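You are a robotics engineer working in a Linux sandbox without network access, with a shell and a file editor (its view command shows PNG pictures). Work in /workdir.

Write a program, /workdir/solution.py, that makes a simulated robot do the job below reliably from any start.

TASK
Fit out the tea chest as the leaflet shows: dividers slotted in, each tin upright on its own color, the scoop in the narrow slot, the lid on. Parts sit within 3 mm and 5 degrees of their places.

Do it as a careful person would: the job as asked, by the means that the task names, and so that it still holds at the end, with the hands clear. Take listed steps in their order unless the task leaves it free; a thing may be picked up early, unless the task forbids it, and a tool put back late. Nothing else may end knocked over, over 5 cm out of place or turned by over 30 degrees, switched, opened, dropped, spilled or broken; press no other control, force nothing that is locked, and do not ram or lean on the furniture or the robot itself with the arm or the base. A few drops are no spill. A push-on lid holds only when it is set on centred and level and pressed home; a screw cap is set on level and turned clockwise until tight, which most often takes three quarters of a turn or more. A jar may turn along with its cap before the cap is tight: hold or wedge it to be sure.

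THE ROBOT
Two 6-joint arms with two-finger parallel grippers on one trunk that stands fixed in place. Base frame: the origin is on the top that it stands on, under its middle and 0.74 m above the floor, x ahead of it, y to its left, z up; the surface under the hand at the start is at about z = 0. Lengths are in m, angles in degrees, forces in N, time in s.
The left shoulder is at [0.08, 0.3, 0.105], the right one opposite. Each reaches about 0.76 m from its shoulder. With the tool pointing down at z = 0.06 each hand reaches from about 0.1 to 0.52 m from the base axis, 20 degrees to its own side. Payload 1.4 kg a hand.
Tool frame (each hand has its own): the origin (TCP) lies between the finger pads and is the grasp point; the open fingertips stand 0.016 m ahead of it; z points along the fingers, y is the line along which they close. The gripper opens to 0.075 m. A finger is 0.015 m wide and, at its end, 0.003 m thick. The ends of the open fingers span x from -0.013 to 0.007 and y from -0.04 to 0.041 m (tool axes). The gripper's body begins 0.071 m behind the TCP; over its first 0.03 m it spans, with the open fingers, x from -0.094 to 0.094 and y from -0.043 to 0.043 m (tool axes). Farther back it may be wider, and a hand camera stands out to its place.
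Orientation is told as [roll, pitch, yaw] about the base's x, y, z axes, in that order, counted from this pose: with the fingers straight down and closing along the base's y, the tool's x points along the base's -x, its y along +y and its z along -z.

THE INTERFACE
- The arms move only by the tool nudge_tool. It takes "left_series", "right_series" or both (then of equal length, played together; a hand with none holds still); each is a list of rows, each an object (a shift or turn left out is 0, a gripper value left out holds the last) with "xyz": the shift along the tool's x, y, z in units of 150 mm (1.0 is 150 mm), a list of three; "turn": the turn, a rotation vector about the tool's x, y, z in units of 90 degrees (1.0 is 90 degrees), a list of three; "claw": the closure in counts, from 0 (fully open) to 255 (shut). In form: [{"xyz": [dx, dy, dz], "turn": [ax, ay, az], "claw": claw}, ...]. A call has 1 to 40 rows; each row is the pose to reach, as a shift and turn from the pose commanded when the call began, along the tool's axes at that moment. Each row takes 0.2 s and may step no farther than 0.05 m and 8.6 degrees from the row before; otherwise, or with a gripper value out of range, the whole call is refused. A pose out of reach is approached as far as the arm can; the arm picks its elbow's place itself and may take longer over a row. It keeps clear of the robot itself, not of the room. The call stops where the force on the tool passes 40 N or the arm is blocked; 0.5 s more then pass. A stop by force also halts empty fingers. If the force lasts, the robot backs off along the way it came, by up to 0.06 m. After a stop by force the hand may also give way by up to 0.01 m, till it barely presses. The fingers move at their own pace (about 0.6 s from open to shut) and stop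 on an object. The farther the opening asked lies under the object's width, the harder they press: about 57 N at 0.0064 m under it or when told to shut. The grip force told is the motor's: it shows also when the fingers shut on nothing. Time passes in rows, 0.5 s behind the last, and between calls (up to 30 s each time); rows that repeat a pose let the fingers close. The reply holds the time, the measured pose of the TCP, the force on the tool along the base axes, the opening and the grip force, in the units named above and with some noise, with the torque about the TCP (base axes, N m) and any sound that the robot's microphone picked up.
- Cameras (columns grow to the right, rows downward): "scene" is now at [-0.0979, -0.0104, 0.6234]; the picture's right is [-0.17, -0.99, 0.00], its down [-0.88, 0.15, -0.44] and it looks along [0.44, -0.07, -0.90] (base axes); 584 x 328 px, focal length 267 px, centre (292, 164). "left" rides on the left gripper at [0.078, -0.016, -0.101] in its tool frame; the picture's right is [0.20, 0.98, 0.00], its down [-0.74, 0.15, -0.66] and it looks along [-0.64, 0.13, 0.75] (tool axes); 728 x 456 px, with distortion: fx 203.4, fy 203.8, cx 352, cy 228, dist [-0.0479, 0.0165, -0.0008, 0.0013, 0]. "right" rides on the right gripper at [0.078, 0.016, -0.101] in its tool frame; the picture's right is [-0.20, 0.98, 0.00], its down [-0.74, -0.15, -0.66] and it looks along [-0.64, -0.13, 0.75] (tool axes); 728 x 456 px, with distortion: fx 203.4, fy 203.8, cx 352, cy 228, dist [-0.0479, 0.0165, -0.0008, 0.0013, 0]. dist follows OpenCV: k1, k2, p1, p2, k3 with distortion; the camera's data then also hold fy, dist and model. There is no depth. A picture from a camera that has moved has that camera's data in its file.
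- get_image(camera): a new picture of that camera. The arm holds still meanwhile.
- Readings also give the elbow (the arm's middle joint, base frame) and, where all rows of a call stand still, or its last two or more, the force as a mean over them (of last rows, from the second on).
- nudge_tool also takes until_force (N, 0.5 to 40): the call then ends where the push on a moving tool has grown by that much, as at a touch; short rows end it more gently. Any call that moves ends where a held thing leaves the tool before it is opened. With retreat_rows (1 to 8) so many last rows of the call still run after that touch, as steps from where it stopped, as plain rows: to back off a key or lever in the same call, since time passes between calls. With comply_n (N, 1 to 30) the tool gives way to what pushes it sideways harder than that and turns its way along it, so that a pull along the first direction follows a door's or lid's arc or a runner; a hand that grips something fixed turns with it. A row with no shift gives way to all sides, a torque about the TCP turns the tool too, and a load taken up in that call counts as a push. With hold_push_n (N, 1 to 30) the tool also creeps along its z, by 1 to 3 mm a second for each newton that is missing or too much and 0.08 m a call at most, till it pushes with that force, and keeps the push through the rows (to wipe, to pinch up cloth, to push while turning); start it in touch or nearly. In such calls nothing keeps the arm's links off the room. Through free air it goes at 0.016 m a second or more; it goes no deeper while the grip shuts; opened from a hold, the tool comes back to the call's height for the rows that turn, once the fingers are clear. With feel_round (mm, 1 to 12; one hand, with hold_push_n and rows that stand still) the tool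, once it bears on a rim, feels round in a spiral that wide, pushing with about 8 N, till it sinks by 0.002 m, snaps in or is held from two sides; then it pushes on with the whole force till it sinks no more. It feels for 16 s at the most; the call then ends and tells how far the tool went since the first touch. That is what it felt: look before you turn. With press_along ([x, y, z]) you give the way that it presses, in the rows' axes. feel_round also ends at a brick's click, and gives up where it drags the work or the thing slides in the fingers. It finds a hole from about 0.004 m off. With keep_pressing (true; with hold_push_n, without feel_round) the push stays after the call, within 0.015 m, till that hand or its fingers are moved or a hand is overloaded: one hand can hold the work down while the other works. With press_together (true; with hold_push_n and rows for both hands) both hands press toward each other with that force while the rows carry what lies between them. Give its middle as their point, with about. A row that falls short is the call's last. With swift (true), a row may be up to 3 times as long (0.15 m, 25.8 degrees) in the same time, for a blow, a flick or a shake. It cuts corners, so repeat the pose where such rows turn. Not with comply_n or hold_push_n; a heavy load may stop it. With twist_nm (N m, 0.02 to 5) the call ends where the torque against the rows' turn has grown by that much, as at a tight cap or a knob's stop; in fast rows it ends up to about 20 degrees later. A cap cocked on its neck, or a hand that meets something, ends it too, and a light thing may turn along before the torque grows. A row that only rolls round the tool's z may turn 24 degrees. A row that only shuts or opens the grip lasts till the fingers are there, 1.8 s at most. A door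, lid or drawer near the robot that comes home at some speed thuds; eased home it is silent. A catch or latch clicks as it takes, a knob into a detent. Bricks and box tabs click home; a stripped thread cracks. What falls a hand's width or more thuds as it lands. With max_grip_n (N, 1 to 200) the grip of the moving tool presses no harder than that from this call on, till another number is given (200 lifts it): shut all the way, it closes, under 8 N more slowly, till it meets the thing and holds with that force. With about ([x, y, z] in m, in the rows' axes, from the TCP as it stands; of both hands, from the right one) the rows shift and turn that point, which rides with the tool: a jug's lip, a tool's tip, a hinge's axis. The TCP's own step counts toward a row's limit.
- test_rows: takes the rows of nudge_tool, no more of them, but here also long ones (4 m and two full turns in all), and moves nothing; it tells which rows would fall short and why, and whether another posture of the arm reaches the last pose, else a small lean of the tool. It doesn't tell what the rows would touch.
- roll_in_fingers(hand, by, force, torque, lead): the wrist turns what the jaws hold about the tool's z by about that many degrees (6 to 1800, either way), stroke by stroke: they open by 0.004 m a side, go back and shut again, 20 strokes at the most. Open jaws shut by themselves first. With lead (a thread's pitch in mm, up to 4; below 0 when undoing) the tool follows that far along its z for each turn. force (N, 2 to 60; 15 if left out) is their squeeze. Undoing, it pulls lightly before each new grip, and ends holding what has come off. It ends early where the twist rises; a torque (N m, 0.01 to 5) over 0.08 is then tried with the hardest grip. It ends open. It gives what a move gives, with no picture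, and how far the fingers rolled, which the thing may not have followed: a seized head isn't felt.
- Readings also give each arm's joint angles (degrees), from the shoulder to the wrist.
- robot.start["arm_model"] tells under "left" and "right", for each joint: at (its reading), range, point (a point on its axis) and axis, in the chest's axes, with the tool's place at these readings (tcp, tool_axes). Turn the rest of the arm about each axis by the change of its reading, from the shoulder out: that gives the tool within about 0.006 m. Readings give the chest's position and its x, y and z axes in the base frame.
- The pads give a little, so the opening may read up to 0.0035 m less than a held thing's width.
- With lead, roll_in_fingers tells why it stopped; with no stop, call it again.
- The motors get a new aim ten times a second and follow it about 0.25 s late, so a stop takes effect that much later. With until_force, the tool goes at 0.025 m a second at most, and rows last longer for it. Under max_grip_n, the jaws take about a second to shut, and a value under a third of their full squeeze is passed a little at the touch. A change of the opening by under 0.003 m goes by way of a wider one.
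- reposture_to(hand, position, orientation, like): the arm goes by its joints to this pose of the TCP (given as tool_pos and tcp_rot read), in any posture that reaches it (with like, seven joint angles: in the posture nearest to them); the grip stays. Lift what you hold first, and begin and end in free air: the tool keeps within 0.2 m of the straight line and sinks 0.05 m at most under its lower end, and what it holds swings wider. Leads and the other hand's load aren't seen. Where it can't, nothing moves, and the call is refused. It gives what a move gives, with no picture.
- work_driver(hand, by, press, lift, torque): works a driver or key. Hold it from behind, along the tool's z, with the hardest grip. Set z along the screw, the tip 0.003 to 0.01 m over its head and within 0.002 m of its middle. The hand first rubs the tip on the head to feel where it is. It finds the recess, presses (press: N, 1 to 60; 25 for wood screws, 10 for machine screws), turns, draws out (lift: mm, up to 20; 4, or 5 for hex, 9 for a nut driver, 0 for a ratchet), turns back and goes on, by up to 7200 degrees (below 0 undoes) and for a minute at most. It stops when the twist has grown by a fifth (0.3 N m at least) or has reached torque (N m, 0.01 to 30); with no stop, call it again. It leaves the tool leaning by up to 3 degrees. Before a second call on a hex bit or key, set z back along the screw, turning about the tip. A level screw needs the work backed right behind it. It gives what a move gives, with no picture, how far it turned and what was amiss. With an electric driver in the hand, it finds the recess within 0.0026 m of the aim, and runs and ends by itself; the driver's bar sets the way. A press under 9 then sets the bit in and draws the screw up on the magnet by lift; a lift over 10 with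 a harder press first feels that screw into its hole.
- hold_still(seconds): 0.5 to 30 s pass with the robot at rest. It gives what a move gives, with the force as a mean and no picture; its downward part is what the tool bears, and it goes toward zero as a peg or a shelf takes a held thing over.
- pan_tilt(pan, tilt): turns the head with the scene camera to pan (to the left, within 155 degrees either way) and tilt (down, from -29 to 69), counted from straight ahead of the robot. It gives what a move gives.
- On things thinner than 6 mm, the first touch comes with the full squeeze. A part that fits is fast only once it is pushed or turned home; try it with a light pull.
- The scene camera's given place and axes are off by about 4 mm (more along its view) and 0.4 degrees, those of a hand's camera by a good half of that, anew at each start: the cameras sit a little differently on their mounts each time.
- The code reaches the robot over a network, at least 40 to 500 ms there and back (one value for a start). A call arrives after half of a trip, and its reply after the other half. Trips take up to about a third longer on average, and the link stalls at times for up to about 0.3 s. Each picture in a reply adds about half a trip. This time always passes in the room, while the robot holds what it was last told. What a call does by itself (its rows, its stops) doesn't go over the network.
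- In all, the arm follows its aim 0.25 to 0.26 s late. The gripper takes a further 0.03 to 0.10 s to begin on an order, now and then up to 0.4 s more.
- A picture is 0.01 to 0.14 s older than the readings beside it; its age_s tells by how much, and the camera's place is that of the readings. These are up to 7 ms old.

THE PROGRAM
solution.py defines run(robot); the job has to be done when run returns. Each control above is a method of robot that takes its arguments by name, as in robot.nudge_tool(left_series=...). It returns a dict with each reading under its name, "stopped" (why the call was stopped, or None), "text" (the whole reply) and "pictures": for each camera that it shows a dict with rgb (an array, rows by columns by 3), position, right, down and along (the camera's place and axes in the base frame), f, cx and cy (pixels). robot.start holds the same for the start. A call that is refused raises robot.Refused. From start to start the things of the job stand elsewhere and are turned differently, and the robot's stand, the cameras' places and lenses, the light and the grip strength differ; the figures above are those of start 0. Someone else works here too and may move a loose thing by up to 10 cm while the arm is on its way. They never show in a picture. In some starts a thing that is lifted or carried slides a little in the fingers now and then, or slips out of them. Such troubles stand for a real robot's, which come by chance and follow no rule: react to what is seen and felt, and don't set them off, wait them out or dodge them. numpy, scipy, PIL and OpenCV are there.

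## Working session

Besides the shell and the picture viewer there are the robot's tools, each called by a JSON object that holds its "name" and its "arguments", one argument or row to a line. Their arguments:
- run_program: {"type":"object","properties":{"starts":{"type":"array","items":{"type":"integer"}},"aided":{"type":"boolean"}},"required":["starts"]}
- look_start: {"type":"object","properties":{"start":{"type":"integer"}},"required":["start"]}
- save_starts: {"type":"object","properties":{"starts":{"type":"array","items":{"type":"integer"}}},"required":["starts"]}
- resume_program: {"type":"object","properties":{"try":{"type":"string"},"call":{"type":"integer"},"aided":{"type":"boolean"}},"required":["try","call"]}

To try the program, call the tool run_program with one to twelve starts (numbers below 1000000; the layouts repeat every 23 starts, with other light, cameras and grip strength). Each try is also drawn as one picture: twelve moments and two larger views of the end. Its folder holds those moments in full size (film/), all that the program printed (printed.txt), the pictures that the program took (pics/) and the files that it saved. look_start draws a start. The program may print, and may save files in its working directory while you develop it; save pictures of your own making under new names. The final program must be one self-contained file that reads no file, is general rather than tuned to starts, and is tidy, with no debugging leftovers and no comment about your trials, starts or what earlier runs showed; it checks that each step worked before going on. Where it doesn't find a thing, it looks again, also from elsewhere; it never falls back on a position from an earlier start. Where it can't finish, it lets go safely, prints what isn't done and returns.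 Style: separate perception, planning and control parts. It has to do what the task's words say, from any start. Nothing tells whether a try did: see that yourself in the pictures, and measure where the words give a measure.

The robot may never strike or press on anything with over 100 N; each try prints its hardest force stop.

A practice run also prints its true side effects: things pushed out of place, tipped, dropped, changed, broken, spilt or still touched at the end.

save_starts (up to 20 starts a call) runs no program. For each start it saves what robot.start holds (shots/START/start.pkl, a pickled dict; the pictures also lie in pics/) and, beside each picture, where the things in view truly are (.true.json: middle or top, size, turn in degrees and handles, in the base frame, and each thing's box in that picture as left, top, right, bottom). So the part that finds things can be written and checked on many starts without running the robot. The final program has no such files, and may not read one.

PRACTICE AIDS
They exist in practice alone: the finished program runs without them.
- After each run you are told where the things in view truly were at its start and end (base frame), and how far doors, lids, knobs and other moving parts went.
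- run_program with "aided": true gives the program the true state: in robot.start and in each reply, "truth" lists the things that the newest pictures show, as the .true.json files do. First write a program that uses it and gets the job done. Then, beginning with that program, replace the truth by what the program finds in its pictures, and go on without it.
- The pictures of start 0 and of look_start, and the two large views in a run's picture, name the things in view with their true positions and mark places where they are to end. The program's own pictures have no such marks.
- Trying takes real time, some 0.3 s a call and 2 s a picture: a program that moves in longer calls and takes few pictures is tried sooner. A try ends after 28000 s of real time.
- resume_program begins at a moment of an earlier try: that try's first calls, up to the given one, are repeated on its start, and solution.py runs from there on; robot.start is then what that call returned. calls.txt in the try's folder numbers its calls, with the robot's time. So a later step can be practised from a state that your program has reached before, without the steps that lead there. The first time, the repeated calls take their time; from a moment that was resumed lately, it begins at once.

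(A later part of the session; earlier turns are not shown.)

{"name": "run_program", "arguments": {
  "starts": [46,55]
}}

```text
start 46: the program ran to its end; ended at 439 s after 170 calls; force stops 0; side effects: none; picture: runs/025_start46/film.png
truly, at the start (base frame, m): tea chest middle [0.235, -0.176, 0.023], turned 91.0 degrees; long divider middle [0.226, -0.417, 0.027], turned -87.0 degrees; short divider middle [0.19, -0.419, 0.027], turned -87.0 degrees; short divider middle [0.154, -0.421, 0.027], turned -87.0 degrees; red tea tin middle [0.317, -0.002, 0.03], turned -50.0 degrees; green tea tin middle [0.071, 0.092, 0.03], turned -37.0 degrees; blue tea tin middle [0.302, 0.17, 0.03], turned -17.0 degrees; yellow tea tin middle [0.427, 0.166, 0.03], turned 22.0 degrees; purple tea tin middle [0.067, -0.091, 0.03], turned 161.0 degrees; black tea tin middle [0.403, -0.082, 0.03], turned 121.0 degrees; tea scoop middle [0.215, 0.107, 0.009], turned 108.0 degrees; tea chest lid middle [0.37, -0.385, 0.032], turned -90.0 degrees; large tier middle [0.37, 0.37, 0.017], turned -90.0 degrees; small tier middle [0.205, 0.36, 0.017], turned -90.0 degrees; leaflet middle [0.569, -0.13, 0.133], turned -90.0 degrees; medium tier middle [0.39, 0.535, 0.017], turned -90.0 degrees
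truly, at the end (base frame, m): tea chest middle [0.231, -0.155, 0.023], turned 95.0 degrees; long divider middle [0.209, -0.157, 0.027], turned 95.0 degrees; short divider middle [0.211, -0.186, 0.027], turned 5.0 degrees; short divider middle [0.156, -0.421, 0.027], turned -88.0 degrees; red tea tin middle [0.317, -0.002, 0.03], turned -50.0 degrees; green tea tin middle [0.071, 0.092, 0.03], turned -37.0 degrees; blue tea tin middle [0.302, 0.17, 0.03], turned -17.0 degrees; yellow tea tin middle [0.427, 0.166, 0.03], turned 22.0 degrees; purple tea tin middle [0.067, -0.091, 0.03], turned 161.0 degrees; black tea tin middle [0.403, -0.082, 0.03], turned 121.0 degrees; tea scoop middle [0.215, 0.107, 0.009], turned 108.0 degrees; tea chest lid middle [0.37, -0.385, 0.032], turned -90.0 degrees; divider rest middle [0.192, -0.419, 0.01], turned -88.0 degrees; leaflet middle [0.569, -0.13, 0.133], turned -90.0 degrees

start 55: the program ran to its end; ended at 508 s after 171 calls; force stops 0; side effects: none; picture: runs/025_start55/film.png
truly, at the start (base frame, m): tea chest middle [0.254, 0.184, 0.023], turned 11.0 degrees; long divider middle [0.303, -0.063, 0.027], turned -118.0 degrees; short divider middle [0.271, -0.046, 0.027], turned -118.0 degrees; short divider middle [0.24, -0.028, 0.027], turned -118.0 degrees; red tea tin middle [0.185, 0.375, 0.03], turned -148.0 degrees; green tea tin middle [0.378, 0.426, 0.03], turned 89.0 degrees; blue tea tin middle [0.451, 0.54, 0.03], turned -3.0 degrees; yellow tea tin middle [0.271, 0.398, 0.03], turned -16.0 degrees; purple tea tin middle [0.221, 0.562, 0.03], turned 143.0 degrees; black tea tin middle [0.629, 0.542, 0.03], turned -104.0 degrees; tea scoop middle [0.103, 0.463, 0.009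], turned -19.0 degrees; tea chest lid middle [0.463, -0.097, 0.032], turned -4.0 degrees; candelabra arm middle [0.349, -0.416, 0.051], turned 0.0 degrees; candelabra arm middle [0.349, -0.463, 0.051], turned 0.0 degrees; small tier middle [0.255, 0.71, 0.017], turned -90.0 degrees; candelabra arm middle [0.349, -0.51, 0.051], turned 0.0 degrees
truly, at the end (base frame, m): tea chest middle [0.272, 0.188, 0.023], turned 14.0 degrees; long divider middle [0.267, 0.21, 0.027], turned 14.0 degrees; short divider middle [0.239, 0.203, 0.027], turned -76.0 degrees; short divider middle [0.244, -0.03, 0.027], turned -119.0 degrees; red tea tin middle [0.185, 0.375, 0.03], turned -148.0 degrees; green tea tin middle [0.378, 0.426, 0.03], turned 89.0 degrees; yellow tea tin middle [0.271, 0.398, 0.03], turned -16.0 degrees; purple tea tin middle [0.221, 0.562, 0.03], turned 143.0 degrees; black tea tin middle [0.629, 0.542, 0.03], turned -104.0 degrees; tea scoop middle [0.103, 0.463, 0.009], turned -19.0 degrees; tea chest lid middle [0.463, -0.097, 0.032], turned -4.0 degrees; divider rest middle [0.275, -0.048, 0.01], turned -119.0 degrees; leaflet middle [0.534, 0.235, 0.133], turned -87.0 degrees
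```

```bash
cd /workdir; ls; wc -l src/*.py
```

```text
dev
pics
runs
shots
solution.py
src
start0
view
  108 src/0_head.py
  321 src/1_parts.py
  201 src/1b_things.py
  251 src/2_perception.py
  275 src/2b_eyes.py
  283 src/3_planning.py
  326 src/4_control.py
  254 src/5_job.py
 2019 total
```

```bash
cd /workdir; cat src/0_head.py src/1_parts.py src/1b_things.py
```

```text
"""Fits out the tea chest: dividers, tins, scoop and lid, in the leaflet's order.

The scene camera finds the things roughly.  Every grasp and every fit is then steered by a hand
camera, which measures the part and the chest in the same picture, so that the errors of the
arm's readings drop out.  Poses are 4 x 4 matrices in the base frame; lengths are in metres.
"""
from collections import namedtuple
from functools import cached_property

import cv2
import numpy as np
from scipy.spatial.transform import Rotation

# ======================================================================================
# Geometry
# ======================================================================================

X, Y, Z = np.eye(3)
DEG = np.pi / 180
TOOL_DOWN = np.diag([-1.0, 1.0, -1.0])


def pose(rotation=None, position=None):
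    result = np.eye(4)
    if rotation is not None:
        result[:3, :3] = rotation
    if position is not None:
        result[:3, 3] = position
    return result


def turn(vector):
    """Rotation matrix of a rotation vector."""
    return Rotation.from_rotvec(vector).as_matrix()


def turn_of(frame):
    """Rotation vector of a pose."""
    return Rotation.from_matrix(frame[:3, :3]).as_rotvec()


def upright(x=0.0, y=0.0, z=0.0, yaw=0.0):
    c, s = np.cos(yaw), np.sin(yaw)
    return np.array([[c, -s, 0, x], [s, c, 0, y], [0, 0, 1, z], [0, 0, 0, 1.0]])


def yaw_of(frame):
    return np.arctan2(frame[1, 0], frame[0, 0])


def lean_of(frame):
    """Angle between a pose's z axis and the vertical."""
    return np.arccos(np.clip(frame[2, 2], -1, 1))


def inverse(frame):
    return pose(frame[:3, :3].T, -frame[:3, :3].T @ frame[:3, 3])


def carry(frame, points):
    """Points given in a frame, expressed in that frame's parent."""
    return np.asarray(points) @ frame[:3, :3].T + frame[:3, 3]


def shifted(frame, offset):
    return pose(frame[:3, :3], frame[:3, 3] + offset)


def blend(start, end, share):
    """The pose that lies a share of the way from start to end."""
    rotation = start[:3, :3] @ turn(share * turn_of(inverse(start) @ end))
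    return pose(rotation, start[:3, 3] + share * (end[:3, 3] - start[:3, 3]))


def gap_between(a, b):
    """Distance and angle between two poses."""
    return np.linalg.norm(a[:3, 3] - b[:3, 3]), np.linalg.norm(turn_of(inverse(a) @ b))


def stray(points, a, b):
    """How far apart sideways the points of a thing lie at two of its poses."""
    return np.linalg.norm((carry(a, points) - carry(b, points))[:, :2], axis=1).max()


def nearest_rotation(matrix):
    u, _, v = np.linalg.svd(matrix)
    return u @ v


def grid(xs, ys, zs):
    return np.stack(np.meshgrid(xs, ys, zs, indexing="ij"), -1).reshape(-1, 3).astype(float)


def circle(radius, z, count=48):
    angles = np.arange(count) * 2 * np.pi / count
    return np.stack([radius * np.cos(angles), radius * np.sin(angles), np.full(count, z)], 1)


def box(x0, x1, y0, y1, z0, z1):
    return np.sort([[x0, y0, z0], [x1, y1, z1]], 0)


def corners(solid):
    return grid(*solid.T)


def ramp(values, low, high):
    return np.clip((values - low) / (high - low), 0, 1)

# ======================================================================================
# What the things look like.  Each has its origin in the middle of its foot.
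# ======================================================================================

FLOOR, LEDGE, RIM = 0.008, 0.039, 0.046      # heights in the chest
PITCH, CELLS_Y, SLOT_Y = 0.057, 0.022, -0.0608
TIN_RADIUS, TIN_HEIGHT = 0.0235, 0.060
DIVIDER_HEIGHT, DIVIDER_HALF = 0.038, 0.0025
REST_PITCH, REST_TOP = 0.036, 0.008
LID_TOP, KNOB_TOP, KNOB_RADIUS = 0.0415, 0.064, 0.011
HANDLE_HALF, HANDLE_TOP = 0.0065, 0.016

# The leaflet's cells, as (column, row), in the order of its steps.
CELLS = {"blue": (1, 1), "green": (0, 1), "red": (-1, 1),
         "black": (1, -1), "purple": (0, -1), "yellow": (-1, -1)}

# Mixes of red, green and blue (relative to the table) in which a thing stands out.  Those of the
# colours are zero or less for the table, for steel and for white.
PALE = np.array([1, 1, 1]) / 3
TINTS = {"red": np.array([0.9, -0.5, -0.4]), "green": np.array([-0.85, 1.0, -0.2]),
         "blue": np.array([-0.9, 0.0, 0.66]), "yellow": np.array([0.4, 0.4, -0.8]),
         "purple": np.array([0.2, -1.0, 0.68]), "black": -PALE,
         "scoop": np.array([1.0, 0.1, -1.1])}


def cell_centre(colour):
    column, row = CELLS[colour]
    return np.array([column * PITCH, CELLS_Y + row * PITCH / 2])


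def line(start, end, side, tint=PALE, signed=True, spacing=0.004):
    """Samples of a straight edge: place, direction, the side on which the tint is stronger
    (if signed), tint and that flag, one row each."""
    start, end = np.array(start, float), np.array(end, float)
    length = np.linalg.norm(end - start)
    along = (end - start) / length
    count = int(length / spacing) + 1
    trim = min(0.0015, length / 3)
    steps = np.linspace(trim, length - trim, count) if count > 1 else np.array([length / 2])
    rest = np.tile(np.r_[along, side, tint, signed], (count, 1))
    return np.hstack([start + steps[:, None] * along, rest])


def rectangle(x, y, z, half_x, half_y, tint=PALE, signed=True):
    """A level outline whose inside has more of the tint."""
    return np.vstack(
        [line([x - half_x, y + s * half_y, z], [x + half_x, y + s * half_y, z], -s * Y, tint, signed)
         for s in (-1, 1)] +
        [line([x + s * half_x, y - half_y, z], [x + s * half_x, y + half_y, z], -s * X, tint, signed)
         for s in (-1, 1)])


def ring(radius, z, tint, side=None, count=48):
    """A level circle that has more of the tint inside, or on the given side."""
    out = circle(1, 0, count)
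    sides = -out if side is None else np.tile(side, (count, 1))
    return np.hstack([circle(radius, z, count), np.cross(Z, out), sides,
                      np.tile(np.r_[tint, 1], (count, 1))])


def rounded_block(x0, x1, half_y, z0, z1, corner, bevel):
    """Points on a block with round corners and softened upper and lower edges."""
    points = []
    for angle in np.linspace(0, np.pi / 2, 4):
        inset, rise = bevel * (1 - np.sin(angle)), bevel * (1 - np.cos(angle))
        for z in (z0 + rise, z1 - rise):
            rim = circle(corner - inset, z, 24)
            rim[:, 0] += np.where(rim[:, 0] > 0, x1 - corner, x0 + corner)
            rim[:, 1] += np.where(rim[:, 1] > 0, half_y - corner, corner - half_y)
            points.append(rim)
    return np.vstack(points)


class Shape:
    """A thing's look: fixed edges, rounded lumps (points, tint) whose outlines depend on the
    view, and the boxes that hide its edges."""

    def __init__(self, edges=(), lumps=(), solids=()):
        self.edges = np.vstack([np.zeros((0, 13)), *edges])
        self.lumps = list(lumps)
        self.solids = np.array(solids).reshape(-1, 2, 3)

    def moved(self, frame):
        """The same shape set into another by a pose that turns it by quarter turns only."""
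        edges = self.edges.copy()
        edges[:, :3] = carry(frame, edges[:, :3])
        edges[:, 3:6] = edges[:, 3:6] @ frame[:3, :3].T
        edges[:, 6:9] = edges[:, 6:9] @ frame[:3, :3].T
        return Shape([edges], [(carry(frame, points), tint) for points, tint in self.lumps],
                     [np.sort(carry(frame, solid), 0) for solid in self.solids])

    def __add__(self, other):
        return Shape([self.edges, other.edges], self.lumps + other.lumps,
                     [*self.solids, *other.solids])


def chest_shape(filled=()):
    """The chest; the patches of the filled cells are covered."""
    inner, back, front, groove = 0.0832, 0.0767, -0.0327, 0.003
    lip_x, lip_y, slot_x, slot_half = 0.0899, 0.0834, 0.0874, 0.0201
    top = RIM - 0.0004
    edges = [rectangle(0, 0, top, lip_x, lip_y),
             rectangle(0, 0, LEDGE, 0.095, 0.0885, -PALE),
             rectangle(0, 0, 0, 0.095, 0.0885, -PALE),
             rectangle(0, SLOT_Y, top, slot_x, slot_half, -PALE)]
    for colour in CELLS:
        if colour not in filled:
            edges += [rectangle(*cell_centre(colour), FLOOR, 0.0222, 0.0222),
                      rectangle(*cell_centre(colour), FLOOR, 0.0195, 0.0195, -PALE)]
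    walls = [(s * X, s * inner * X, Y, [front, CELLS_Y, back]) for s in (-1, 1)]
    walls += [(s * Y, y * Y, X, [-inner, -PITCH / 2, PITCH / 2, inner])
              for s, y in ((1, back), (-1, front))]
    for out, face, along, stops in walls:
        for i, (a, b) in enumerate(zip(stops, stops[1:])):
            a, b = a + groove * (i > 0), b - groove * (i < len(stops) - 2)
            edges.append(line(face + a * along + top * Z, face + b * along + top * Z, out))
        for stop in stops[1:-1]:
            for s in (-1, 1):
                mouth = face + (stop + s * groove) * along + top * Z
                edges += [line(mouth, mouth + 0.004 * out, s * along),
                          line(mouth, mouth - 0.033 * Z, s * along)]
    solids = [box(-0.095, 0.095, -0.0885, 0.0885, 0, FLOOR),
              box(-lip_x, lip_x, back, lip_y, 0, top),
              box(-lip_x, lip_x, SLOT_Y + slot_half, front, 0, top),
              box(-lip_x, lip_x, -lip_y, SLOT_Y - slot_half, 0, top)]
    for s in (-1, 1):
        solids += [box(s * inner, s * lip_x, front, lip_y, 0, top),
                   box(s * slot_x, s * lip_x, -lip_y, lip_y, 0, top),
                   box(s * lip_x, s * 0.095, -0.0885, 0.0885, 0, LEDGE),
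                   box(-0.095, 0.095, s * lip_y, s * 0.0885, 0, LEDGE)]
    return Shape(edges, solids=solids)


def divider_shape(half_length, top_notches=(), bottom_notches=()):
    """On top, a darker strip of end grain shows at each end and beside each notch."""
    half, top, notch, grain = DIVIDER_HALF, DIVIDER_HEIGHT, 0.0029, 0.00125

    def pieces(notches):
        stops = [-half_length] + [x + s * notch for x in notches for s in (-1, 1)] + [half_length]
        return list(zip(stops[::2], stops[1::2]))

    def across(x, side):
        return line([x, -half, top], [x, half, top], side * X, spacing=0.002)

    edges, solids = [], [box(-half_length, half_length, -half, half, top / 2 - 0.001, top / 2 + 0.001)]
    for a, b in pieces(top_notches):
        edges += [line([a, s * half, top], [b, s * half, top], -s * Y, spacing=0.002) for s in (-1, 1)]
        edges += [across(x + s * inset, s) for x, s in ((a, 1), (b, -1)) for inset in (0, grain)]
        solids.append(box(a, b, -half, half, top / 2, top))
    for a, b in pieces(bottom_notches):
        edges += [line([a, s * half, 0], [b, s * half, 0], Z, signed=False) for s in (-1, 1)]
        solids.append(box(a, b, -half, half, 0, top / 2))
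    for x in bottom_notches:
        edges += [across(x + s * (notch + inset), s * side) for s in (-1, 1) for inset, side in ((0, -1), (grain, 1))]
    return Shape(edges, solids=solids)


def rest_shape():
    edges = [rectangle(0, 0, z, 0.055, 0.05, -PALE) for z in (0.001, REST_TOP - 0.001)]
    return Shape(edges, solids=[box(-0.055, 0.055, -0.05, 0.05, 0, REST_TOP - 0.001)])


def tin_shape(colour):
    tint, band, body = TINTS[colour], 0.0442, 0.0233
    cap = np.vstack([circle(TIN_RADIUS, band), circle(TIN_RADIUS, TIN_HEIGHT)])
    can = np.vstack([circle(body, 0.0046), circle(body, band + 0.002)])
    core = [box(-x, x, -y, y, 0, TIN_HEIGHT - 0.001) for x, y, _ in circle(TIN_RADIUS + 0.0004, 0, 32)[1:8]]
    return Shape([ring(0.0221, TIN_HEIGHT, tint), ring(TIN_RADIUS, band, tint, -Z)],
                 [(can, tint), (cap, None)], core)


def scoop_shape():
    tint = TINTS["scoop"]
    handle = rounded_block(-0.075, 0.034, HANDLE_HALF, 0, HANDLE_TOP, 0.004, 0.003)
    bowl = rounded_block(0.028, 0.075, 0.015, 0, 0.018, 0.01, 0.002)
    return Shape(lumps=[(handle, tint), (bowl, tint)])


def lid_shape():
    edges = [rectangle(0, 0, LID_TOP, 0.0713, 0.0648),
             rectangle(0, 0, 0.04, 0.095, 0.0885, -PALE, signed=False),
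             rectangle(0, 0, 0, 0.095, 0.0885, -PALE)]
    return Shape(edges, solids=[box(-0.095, 0.095, -0.0885, 0.0885, 0, 0.04)])


# A pattern lists likenesses, each with a weight and the spots where it is expected.


def frame_spots(half_x, half_y, z, count=9):
    xs, ys = np.linspace(-half_x, half_x, count), np.linspace(-half_y, half_y, count)
    return np.vstack([grid(xs, [-half_y, half_y], [z]), grid([-half_x, half_x], ys[1:-1], [z])])


def chest_pattern(filled=()):
    pattern = [("bright", 0.6, frame_spots(0.087, 0.081, RIM)),
               ("bright", 0.2, grid(np.linspace(-0.07, 0.07, 8), [-0.0367], [RIM])),
               ("bright", -0.6, frame_spots(0.094, 0.088, LEDGE + 0.002)),
               ("bright", -0.2, grid(np.linspace(-0.07, 0.07, 8), [SLOT_Y], [RIM]))]
    for colour in CELLS:
        spots = circle(0.016, FLOOR + TIN_HEIGHT * (colour in filled), 8)
        pattern.append((colour, 0.17, spots + np.r_[cell_centre(colour), 0]))
    return pattern


def divider_pattern(rows, foot):
    """Dividers that stand side by side at a height, each given by its half length and its y."""
    top = foot + DIVIDER_HEIGHT
    tops = np.vstack([grid(np.arange(0.004 - half, half, 0.009), [y], [top]) for half, y in rows])
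    ends = np.vstack([grid([-half - 0.014, -half - 0.007, half + 0.007, half + 0.014], [y], [top])
                      for half, y in rows])
    return [("bright", 1.3, tops), ("bright", -1.0, np.vstack([tops + 0.008 * Y, tops - 0.008 * Y])),
            ("bright", -0.3, ends), ("maple", 0.2, tops)]


def rest_pattern(rows):
    plate = grid(np.linspace(-0.048, 0.048, 6), [-0.046, -0.018, 0.018, 0.046], [REST_TOP])
    if rows:
        return divider_pattern(rows, REST_TOP) + [("walnut", 0.3, plate)]
    return [("walnut", 1.0, plate), ("walnut", -1.0, frame_spots(0.064, 0.059, REST_TOP))]


def tin_pattern(colour):
    """A tin's top: a white label between two segments of its colour."""
    label = grid(np.linspace(-0.013, 0.013, 5), [-0.002, 0.002], [TIN_HEIGHT])
    segments = np.vstack([grid([-0.009, 0, 0.009], [-0.014, 0.014], [TIN_HEIGHT]),
                          grid([0], [-0.018, 0.018], [TIN_HEIGHT])])
    contrast = {"black": 0.7, "yellow": 0.1}.get(colour, 0.3)
    return [("bright", contrast, label), ("bright", -contrast, segments), (colour, 1.1 - contrast, segments),
            (colour, -0.3, label), (colour, -0.4, circle(0.03, TIN_HEIGHT, 12))]


def scoop_pattern():
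    handle, bowl = np.arange(-0.07, 0.025, 0.008), np.arange(0.04, 0.07, 0.007)
    flanks = grid(handle, [-0.015, 0.015], [0.008])
    around = np.vstack([grid(bowl, [-0.025, 0.025], [0.008]), grid([-0.085, 0.085], [-0.004, 0, 0.004], [0.008])])
    return [("warm", 0.9, grid(handle, [-0.002, 0.002], [0.012])), ("warm", -0.9, flanks),
            ("warm", 0.55, grid(bowl, [-0.011, 0, 0.011], [0.012])), ("warm", -0.55, around),
            ("table", 0.25, grid(handle, [-0.025, 0.025], [0]))]


def lid_pattern():
    inlay, border = frame_spots(0.066, 0.0595, LID_TOP), frame_spots(0.077, 0.0705, LID_TOP)
    return [("bright", 0.6, inlay), ("bright", -0.6, border), ("maple", 0.2, inlay), ("walnut", 0.3, border),
            ("walnut", 0.2, frame_spots(0.089, 0.0825, 0.04))]


def leaflet_pattern():
    def on_sheet(ys, zs):
        spots = grid([0], ys, zs)
        return spots + 0.5 * spots[:, 2:] * X

    across, up = np.linspace(-0.18, 0.18, 12), np.linspace(0.02, 0.16, 6)
    return [("white", 0.4, on_sheet(across, [0.012])), ("white", -0.4, grid([-0.012], across, [0])),
            ("white", 0.6, on_sheet([-0.2, -0.19, 0.19, 0.2], up)),
            ("white", -0.6, on_sheet([-0.232, -0.222, 0.222, 0.232], up))]


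# A finger's section at several depths along the tool: (z, thickness, least x, greatest x).
FINGER = [(0.016, 0.003, -0.008, 0.007), (-0.010, 0.0058, -0.027, 0.008),
          (-0.050, 0.023, -0.062, 0.009), (-0.072, 0.025, -0.094, 0.009)]
HAND_BODY = box(-0.094, 0.012, -0.047, 0.047, -0.105, -0.065)
HAND_MOTOR = box(-0.078, -0.010, -0.034, 0.034, -0.20, -0.105)
HAND_CAMERA = box(0.062, 0.100, -0.036, 0.036, -0.125, -0.088)


def finger_pieces(opening):
    """The corner points of the convex pieces of both fingers, in the tool frame."""
    pieces = []
    for side in (-1, 1):
        sections = [grid([x0, x1], [side * opening / 2, side * (opening / 2 + thick)], [z])
                    for z, thick, x0, x1 in FINGER]
        pieces += [np.vstack(pair) for pair in zip(sections, sections[1:])]
    return pieces


def finger_shape(side):
    """The outline of the open fingers as the camera of that hand sees it."""
    lines = [([-0.0432, 0.0376, -0.046], [-0.0076, 0.0376, 0.016], Y),
             ([-0.0424, -0.0374, -0.0362], [-0.0069, -0.0374, 0.012], -Y),
             ([-0.002, 0.0277, -0.0706], [-0.002, 0.0013, -0.0706], -Z)]
    for s in (-1, 1):
        lines += [([0.007, s * 0.0424, -0.009], [0.007, s * 0.0604, -0.053], -s * Y),
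                  ([0.007, s * 0.04, 0.0098], [0.007, s * 0.04285, -0.006], -s * Y)]
    mirror = np.array([1, -side, 1])
    return Shape([line(mirror * a, mirror * b, mirror * dark, -PALE, spacing=0.002) for a, b, dark in lines])


def finger_points(opening):
    depths = [0.016, 0.012, 0.008, 0.004, 0, -0.005, -0.01, -0.016, -0.023, -0.031, -0.04, -0.05, -0.06]
    table = np.array(FINGER[::-1])
    points = []
    for z in depths:
        thick, x0, x1 = (np.interp(z, table[:, 0], column) for column in table.T[1:])
        ys = np.outer([-1, 1], [opening / 2, opening / 2 + thick]).ravel()
        points.append(grid(np.linspace(x0, x1, 4), ys, [z]))
    return np.vstack(points)


def hull_points(solid, spacing):
    """Points on the faces of a box."""
    points = grid(*[np.linspace(a, b, int(np.ceil((b - a) / spacing)) + 1) for a, b in solid.T])
    return points[np.isclose(points[:, None], solid).any((1, 2))]


HAND_POINTS = np.vstack([hull_points(solid, 0.04) for solid in (HAND_BODY, HAND_MOTOR, HAND_CAMERA)])
ARM_RADIUS = 0.035


def block(solid, rounding=0.0):
    """A box with rounded upright edges, as middle, half sizes and that radius."""
    return np.r_[solid.mean(0), np.ptp(solid, axis=0) / 2, rounding]


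def post(radius, z0, z1):
    return block(box(-radius, radius, -radius, radius, z0, z1), radius)


TRUNK = [(upright(), np.array([post(0.025, 0, 0.7), post(0.045, 0, 0.05)]))] + [
    (upright(0.06, y), np.array([post(0.042, 0, 0.14), block(box(-0.036, 0.036, -0.1, 0.1, -0.01, 0.004))]))
    for y in (-0.3, 0.3)]

# ======================================================================================
# The things of the job
# ======================================================================================


class Thing:
    """Something on the table.  What stands in it (parts with their seats) moves along with it.

    A search for its pattern tries the given yaws, and is sure of it from the given score on.  A fit
    of its shape in a new place needs enough support, and is checked against the lookalike turns.
    """

    yaws, sure, errors = np.radians(range(0, 360, 4)), 0.85, (0.0005, 0.3 * DEG)
    turns, lookalikes, enough = (0,), (0,), 0.58
    name = shape = pattern = blocks = None

    def __init__(self):
        self.pose = None
        self.contents = {}
        self.refuted = []      # places where it was sought in vain

    @property
    def top(self):
        return (self.blocks[:, 2] + self.blocks[:, 5]).max()

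    def move_to(self, frame):
        self.pose = frame
        for part, seat in self.contents.items():
            part.pose = None if frame is None else frame @ seat

    def alike(self, frame):
        """Of the poses that look like the given one, the one turned most like the thing's."""
        return max((frame @ upright(yaw=yaw) for yaw in self.turns), key=lambda f: f[:3, 0] @ self.pose[:3, 0])

    def bodies(self, frame):
        """Points on each of the thing's blocks."""
        return [carry(frame, row[:3] + (np.vstack([circle(row[6], z, 12) for z in (-row[5], 0, row[5])]) if row[6]
                                        else hull_points(np.array([-row[3:6], row[3:6]]), 0.02)))
                for row in self.blocks]

    def outline(self, frame):
        return np.vstack(self.bodies(frame))


class Chest(Thing):
    name, errors = "chest", (0.0006, 0.25 * DEG, 0.0006, 0.15 * DEG)
    blocks = np.array([block(solid) for solid in chest_shape().solids])

    @property
    def filled(self):
        return [part.colour for part in self.contents if isinstance(part, Tin)]

    @property
    def shape(self):
        return sum((part.shape.moved(seat) for part, seat in self.contents.items() if isinstance(part, Divider)),
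                   chest_shape(self.filled))

    @property
    def walls(self):
        """The boxes that hide what goes into it."""
        tins = [part.shape.moved(part.seat).solids for part in self.contents if isinstance(part, Tin)]
        return np.vstack([self.shape.solids, *tins])

    @property
    def pattern(self):
        return chest_pattern(self.filled)

    @property
    def sure(self):
        return Thing.sure - 0.04 * len(self.filled)


class Rest(Thing):
    name, yaws, errors = "divider rest", np.radians(range(0, 360, 2)), (0.001, 0.5 * DEG)
    lookalikes, enough = (0, np.pi), 0.47
    blocks = np.array([block(box(-0.055, 0.055, -0.05, 0.05, 0, REST_TOP))]
                      + [block(box(s * 0.032, s * 0.05, -0.045, 0.045, 0, 0.02)) for s in (-1, 1)])

    @property
    def shape(self):
        return sum((part.shape.moved(seat) for part, seat in self.contents.items()), rest_shape())

    @property
    def pattern(self):
        return rest_pattern([(part.half_length, seat[1, 3]) for part, seat in self.contents.items()])


class Leaflet(Thing):
    name, yaws, pattern = "leaflet", np.radians(range(-12, 13, 3)), leaflet_pattern()
    blocks = np.array([block(box(0.5 * z, 0.19, -0.21, 0.21, z, z + 0.03)) for z in np.arange(0, 0.26, 0.03)])


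class Part(Thing):
    """A thing that goes into the chest, where it sinks by its depth into its seat.

    It looks the same after each of its turns.  The fingers come to it with the given opening and
    find it that wide.  Play is how well it must be lined up to go in.
    Give is how far it may slide in the fingers (shifts and turns in the tool's axes), and leeway
    how far it may lie from its seat (in its own axes).
    """

    turns, depth, jitter, rise, relay_cost = (0, np.pi), RIM - FLOOR, 0.8, 0.045, 2.5
    give = np.array([0.004, 0.00005, 0.004, 0.05 * DEG, 5 * DEG, 0.05 * DEG])
    leeway = np.array([0.002, 0.002, 0.0002, 0.2 * DEG, 0.2 * DEG, 2 * DEG])
    seat = width = opening = play = None

    def is_home(self, error):
        """Whether the part is near enough to its seat, given its pose counted from there."""
        distance, angle = gap_between(error, upright())
        return distance < 0.0023 and angle < 3 * DEG

    def set_grips(self, x, z, yaws, tilts):
        """Tool poses with their costs.  The middle of the fingers' last 16 mm is at (x, 0, z);
        the hand's camera is toward the yaw, and the hand leans that way by the tilt."""
        self.grips = np.array([upright(x, 0, z, yaw * DEG) @ pose(turn(tilt * DEG * Y) @ np.diag([1.0, -1, -1]))
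                               @ pose(position=-0.008 * Z) for yaw in yaws for tilt in tilts])
        self.grip_costs = [(tilt / (24 if tilt > 0 else 16)) ** 2 for _ in yaws for tilt in tilts]


class Divider(Part):
    width, opening, play, jitter, relay_cost = 2 * DIVIDER_HALF, 0.028, 0.002, 0.3, 12
    leeway = np.array([0.002, 0.001, 0.0001, DEG, 0.05 * DEG, DEG])

    def __init__(self, name, half_length, grip_x, seat, **notches):
        super().__init__()
        self.name, self.half_length, self.seat = name, half_length, seat
        self.shape, self.pattern = divider_shape(half_length, **notches), divider_pattern([(half_length, 0)], 0)
        self.blocks = np.array([block(box(-half_length, half_length, -DIVIDER_HALF, DIVIDER_HALF,
                                          0, DIVIDER_HEIGHT))])
        self.set_grips(grip_x, DIVIDER_HEIGHT - 0.016, [0], range(-24, 37, 6))


class Tin(Part):
    width, opening, play = 2 * TIN_RADIUS, 0.068, 0.0013
    turns, yaws, errors = tuple(np.radians(range(0, 360, 15))), np.radians(range(0, 180, 15)), (0.0015, 1.5 * DEG)
    blocks = np.array([post(TIN_RADIUS, 0, TIN_HEIGHT)])

    def __init__(self, colour):
        super().__init__()
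        self.name, self.colour, self.seat = colour + " tin", colour, upright(*cell_centre(colour), FLOOR)
        self.shape, self.pattern = tin_shape(colour), tin_pattern(colour)
        self.set_grips(0, TIN_HEIGHT - 0.009, [0], range(-12, 49, 6))


class Scoop(Part):
    name, shape, pattern, sure = "scoop", scoop_shape(), scoop_pattern(), 0.91
    width, opening, play = 2 * HANDLE_HALF, 0.036, 0.002
    turns, seat, errors, rise = (0,), upright(0, SLOT_Y, FLOOR), (0.002, 3 * DEG), 0.072
    blocks = np.array([block(box(-0.075, 0.03, -HANDLE_HALF, HANDLE_HALF, 0, HANDLE_TOP)),
                       block(box(0.028, 0.075, -0.015, 0.015, 0, 0.018))])

    def __init__(self):
        super().__init__()
        self.set_grips(0, 0.011, [0, 180], range(-12, 31, 6))


class Lid(Part):
    name, shape, pattern, sure = "lid", lid_shape(), lid_pattern(), 0.95
    width, opening = 2 * KNOB_RADIUS, 0.05
    yaws, seat, depth = np.radians(range(0, 180, 4)), upright(0, 0, LEDGE), FLOOR + TIN_HEIGHT - LEDGE
    lookalikes, relay_cost = (0, np.pi / 2), 6
    give = np.array([0.003, 0.001, 0.003, 2 * DEG, 3 * DEG, 3 * DEG])
    blocks = np.array([block(box(-0.095, 0.095, -0.0885, 0.0885, 0, LID_TOP)), post(KNOB_RADIUS, LID_TOP, KNOB_TOP)])

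    def __init__(self):
        super().__init__()
        self.set_grips(0, KNOB_TOP - 0.009, range(0, 180, 30), range(-8, 33, 8))

    def is_home(self, error):
        """A lid that lies level and below the top of the lip is held in place by it."""
        return error[2, 3] < 0.0025 and lean_of(error) < 1.3 * DEG and np.hypot(*error[:2, 3]) < 0.005


class Workplace:
    """All things, as far as their places are known."""

    def __init__(self):
        self.chest, self.rest, self.leaflets = Chest(), Rest(), []
        self.dividers = [Divider("long divider", 0.086, 0, upright(0, CELLS_Y, FLOOR),
                                 top_notches=(-PITCH / 2, PITCH / 2))]
        self.dividers += [Divider(f"{order} short divider", 0.0575, -0.02,
                                  upright(s * PITCH / 2, CELLS_Y, FLOOR, np.pi / 2), bottom_notches=(0,))
                          for order, s in (("first", -1), ("second", 1))]
        self.rest.contents = {part: upright(0, (1 - i) * REST_PITCH, REST_TOP)
                              for i, part in enumerate(self.dividers)}
        self.tins = [Tin(colour) for colour in CELLS]
        self.scoop, self.lid = Scoop(), Lid()
        self.parts = self.dividers + self.tins + [self.scoop, self.lid]

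    def others(self, skip=None):
        """The things whose places are known."""
        return [thing for thing in (self.chest, self.rest, *self.leaflets, *self.parts)
                if thing is not skip and thing.pose is not None]

    def obstacles(self, skip=None):
        return [(thing.pose, thing.blocks) for thing in self.others(skip)]

    def holder(self, part):
        """The chest or the rest that a part stands in, else the part itself."""
        return next((thing for thing in (self.chest, self.rest) if part in thing.contents), part)
```

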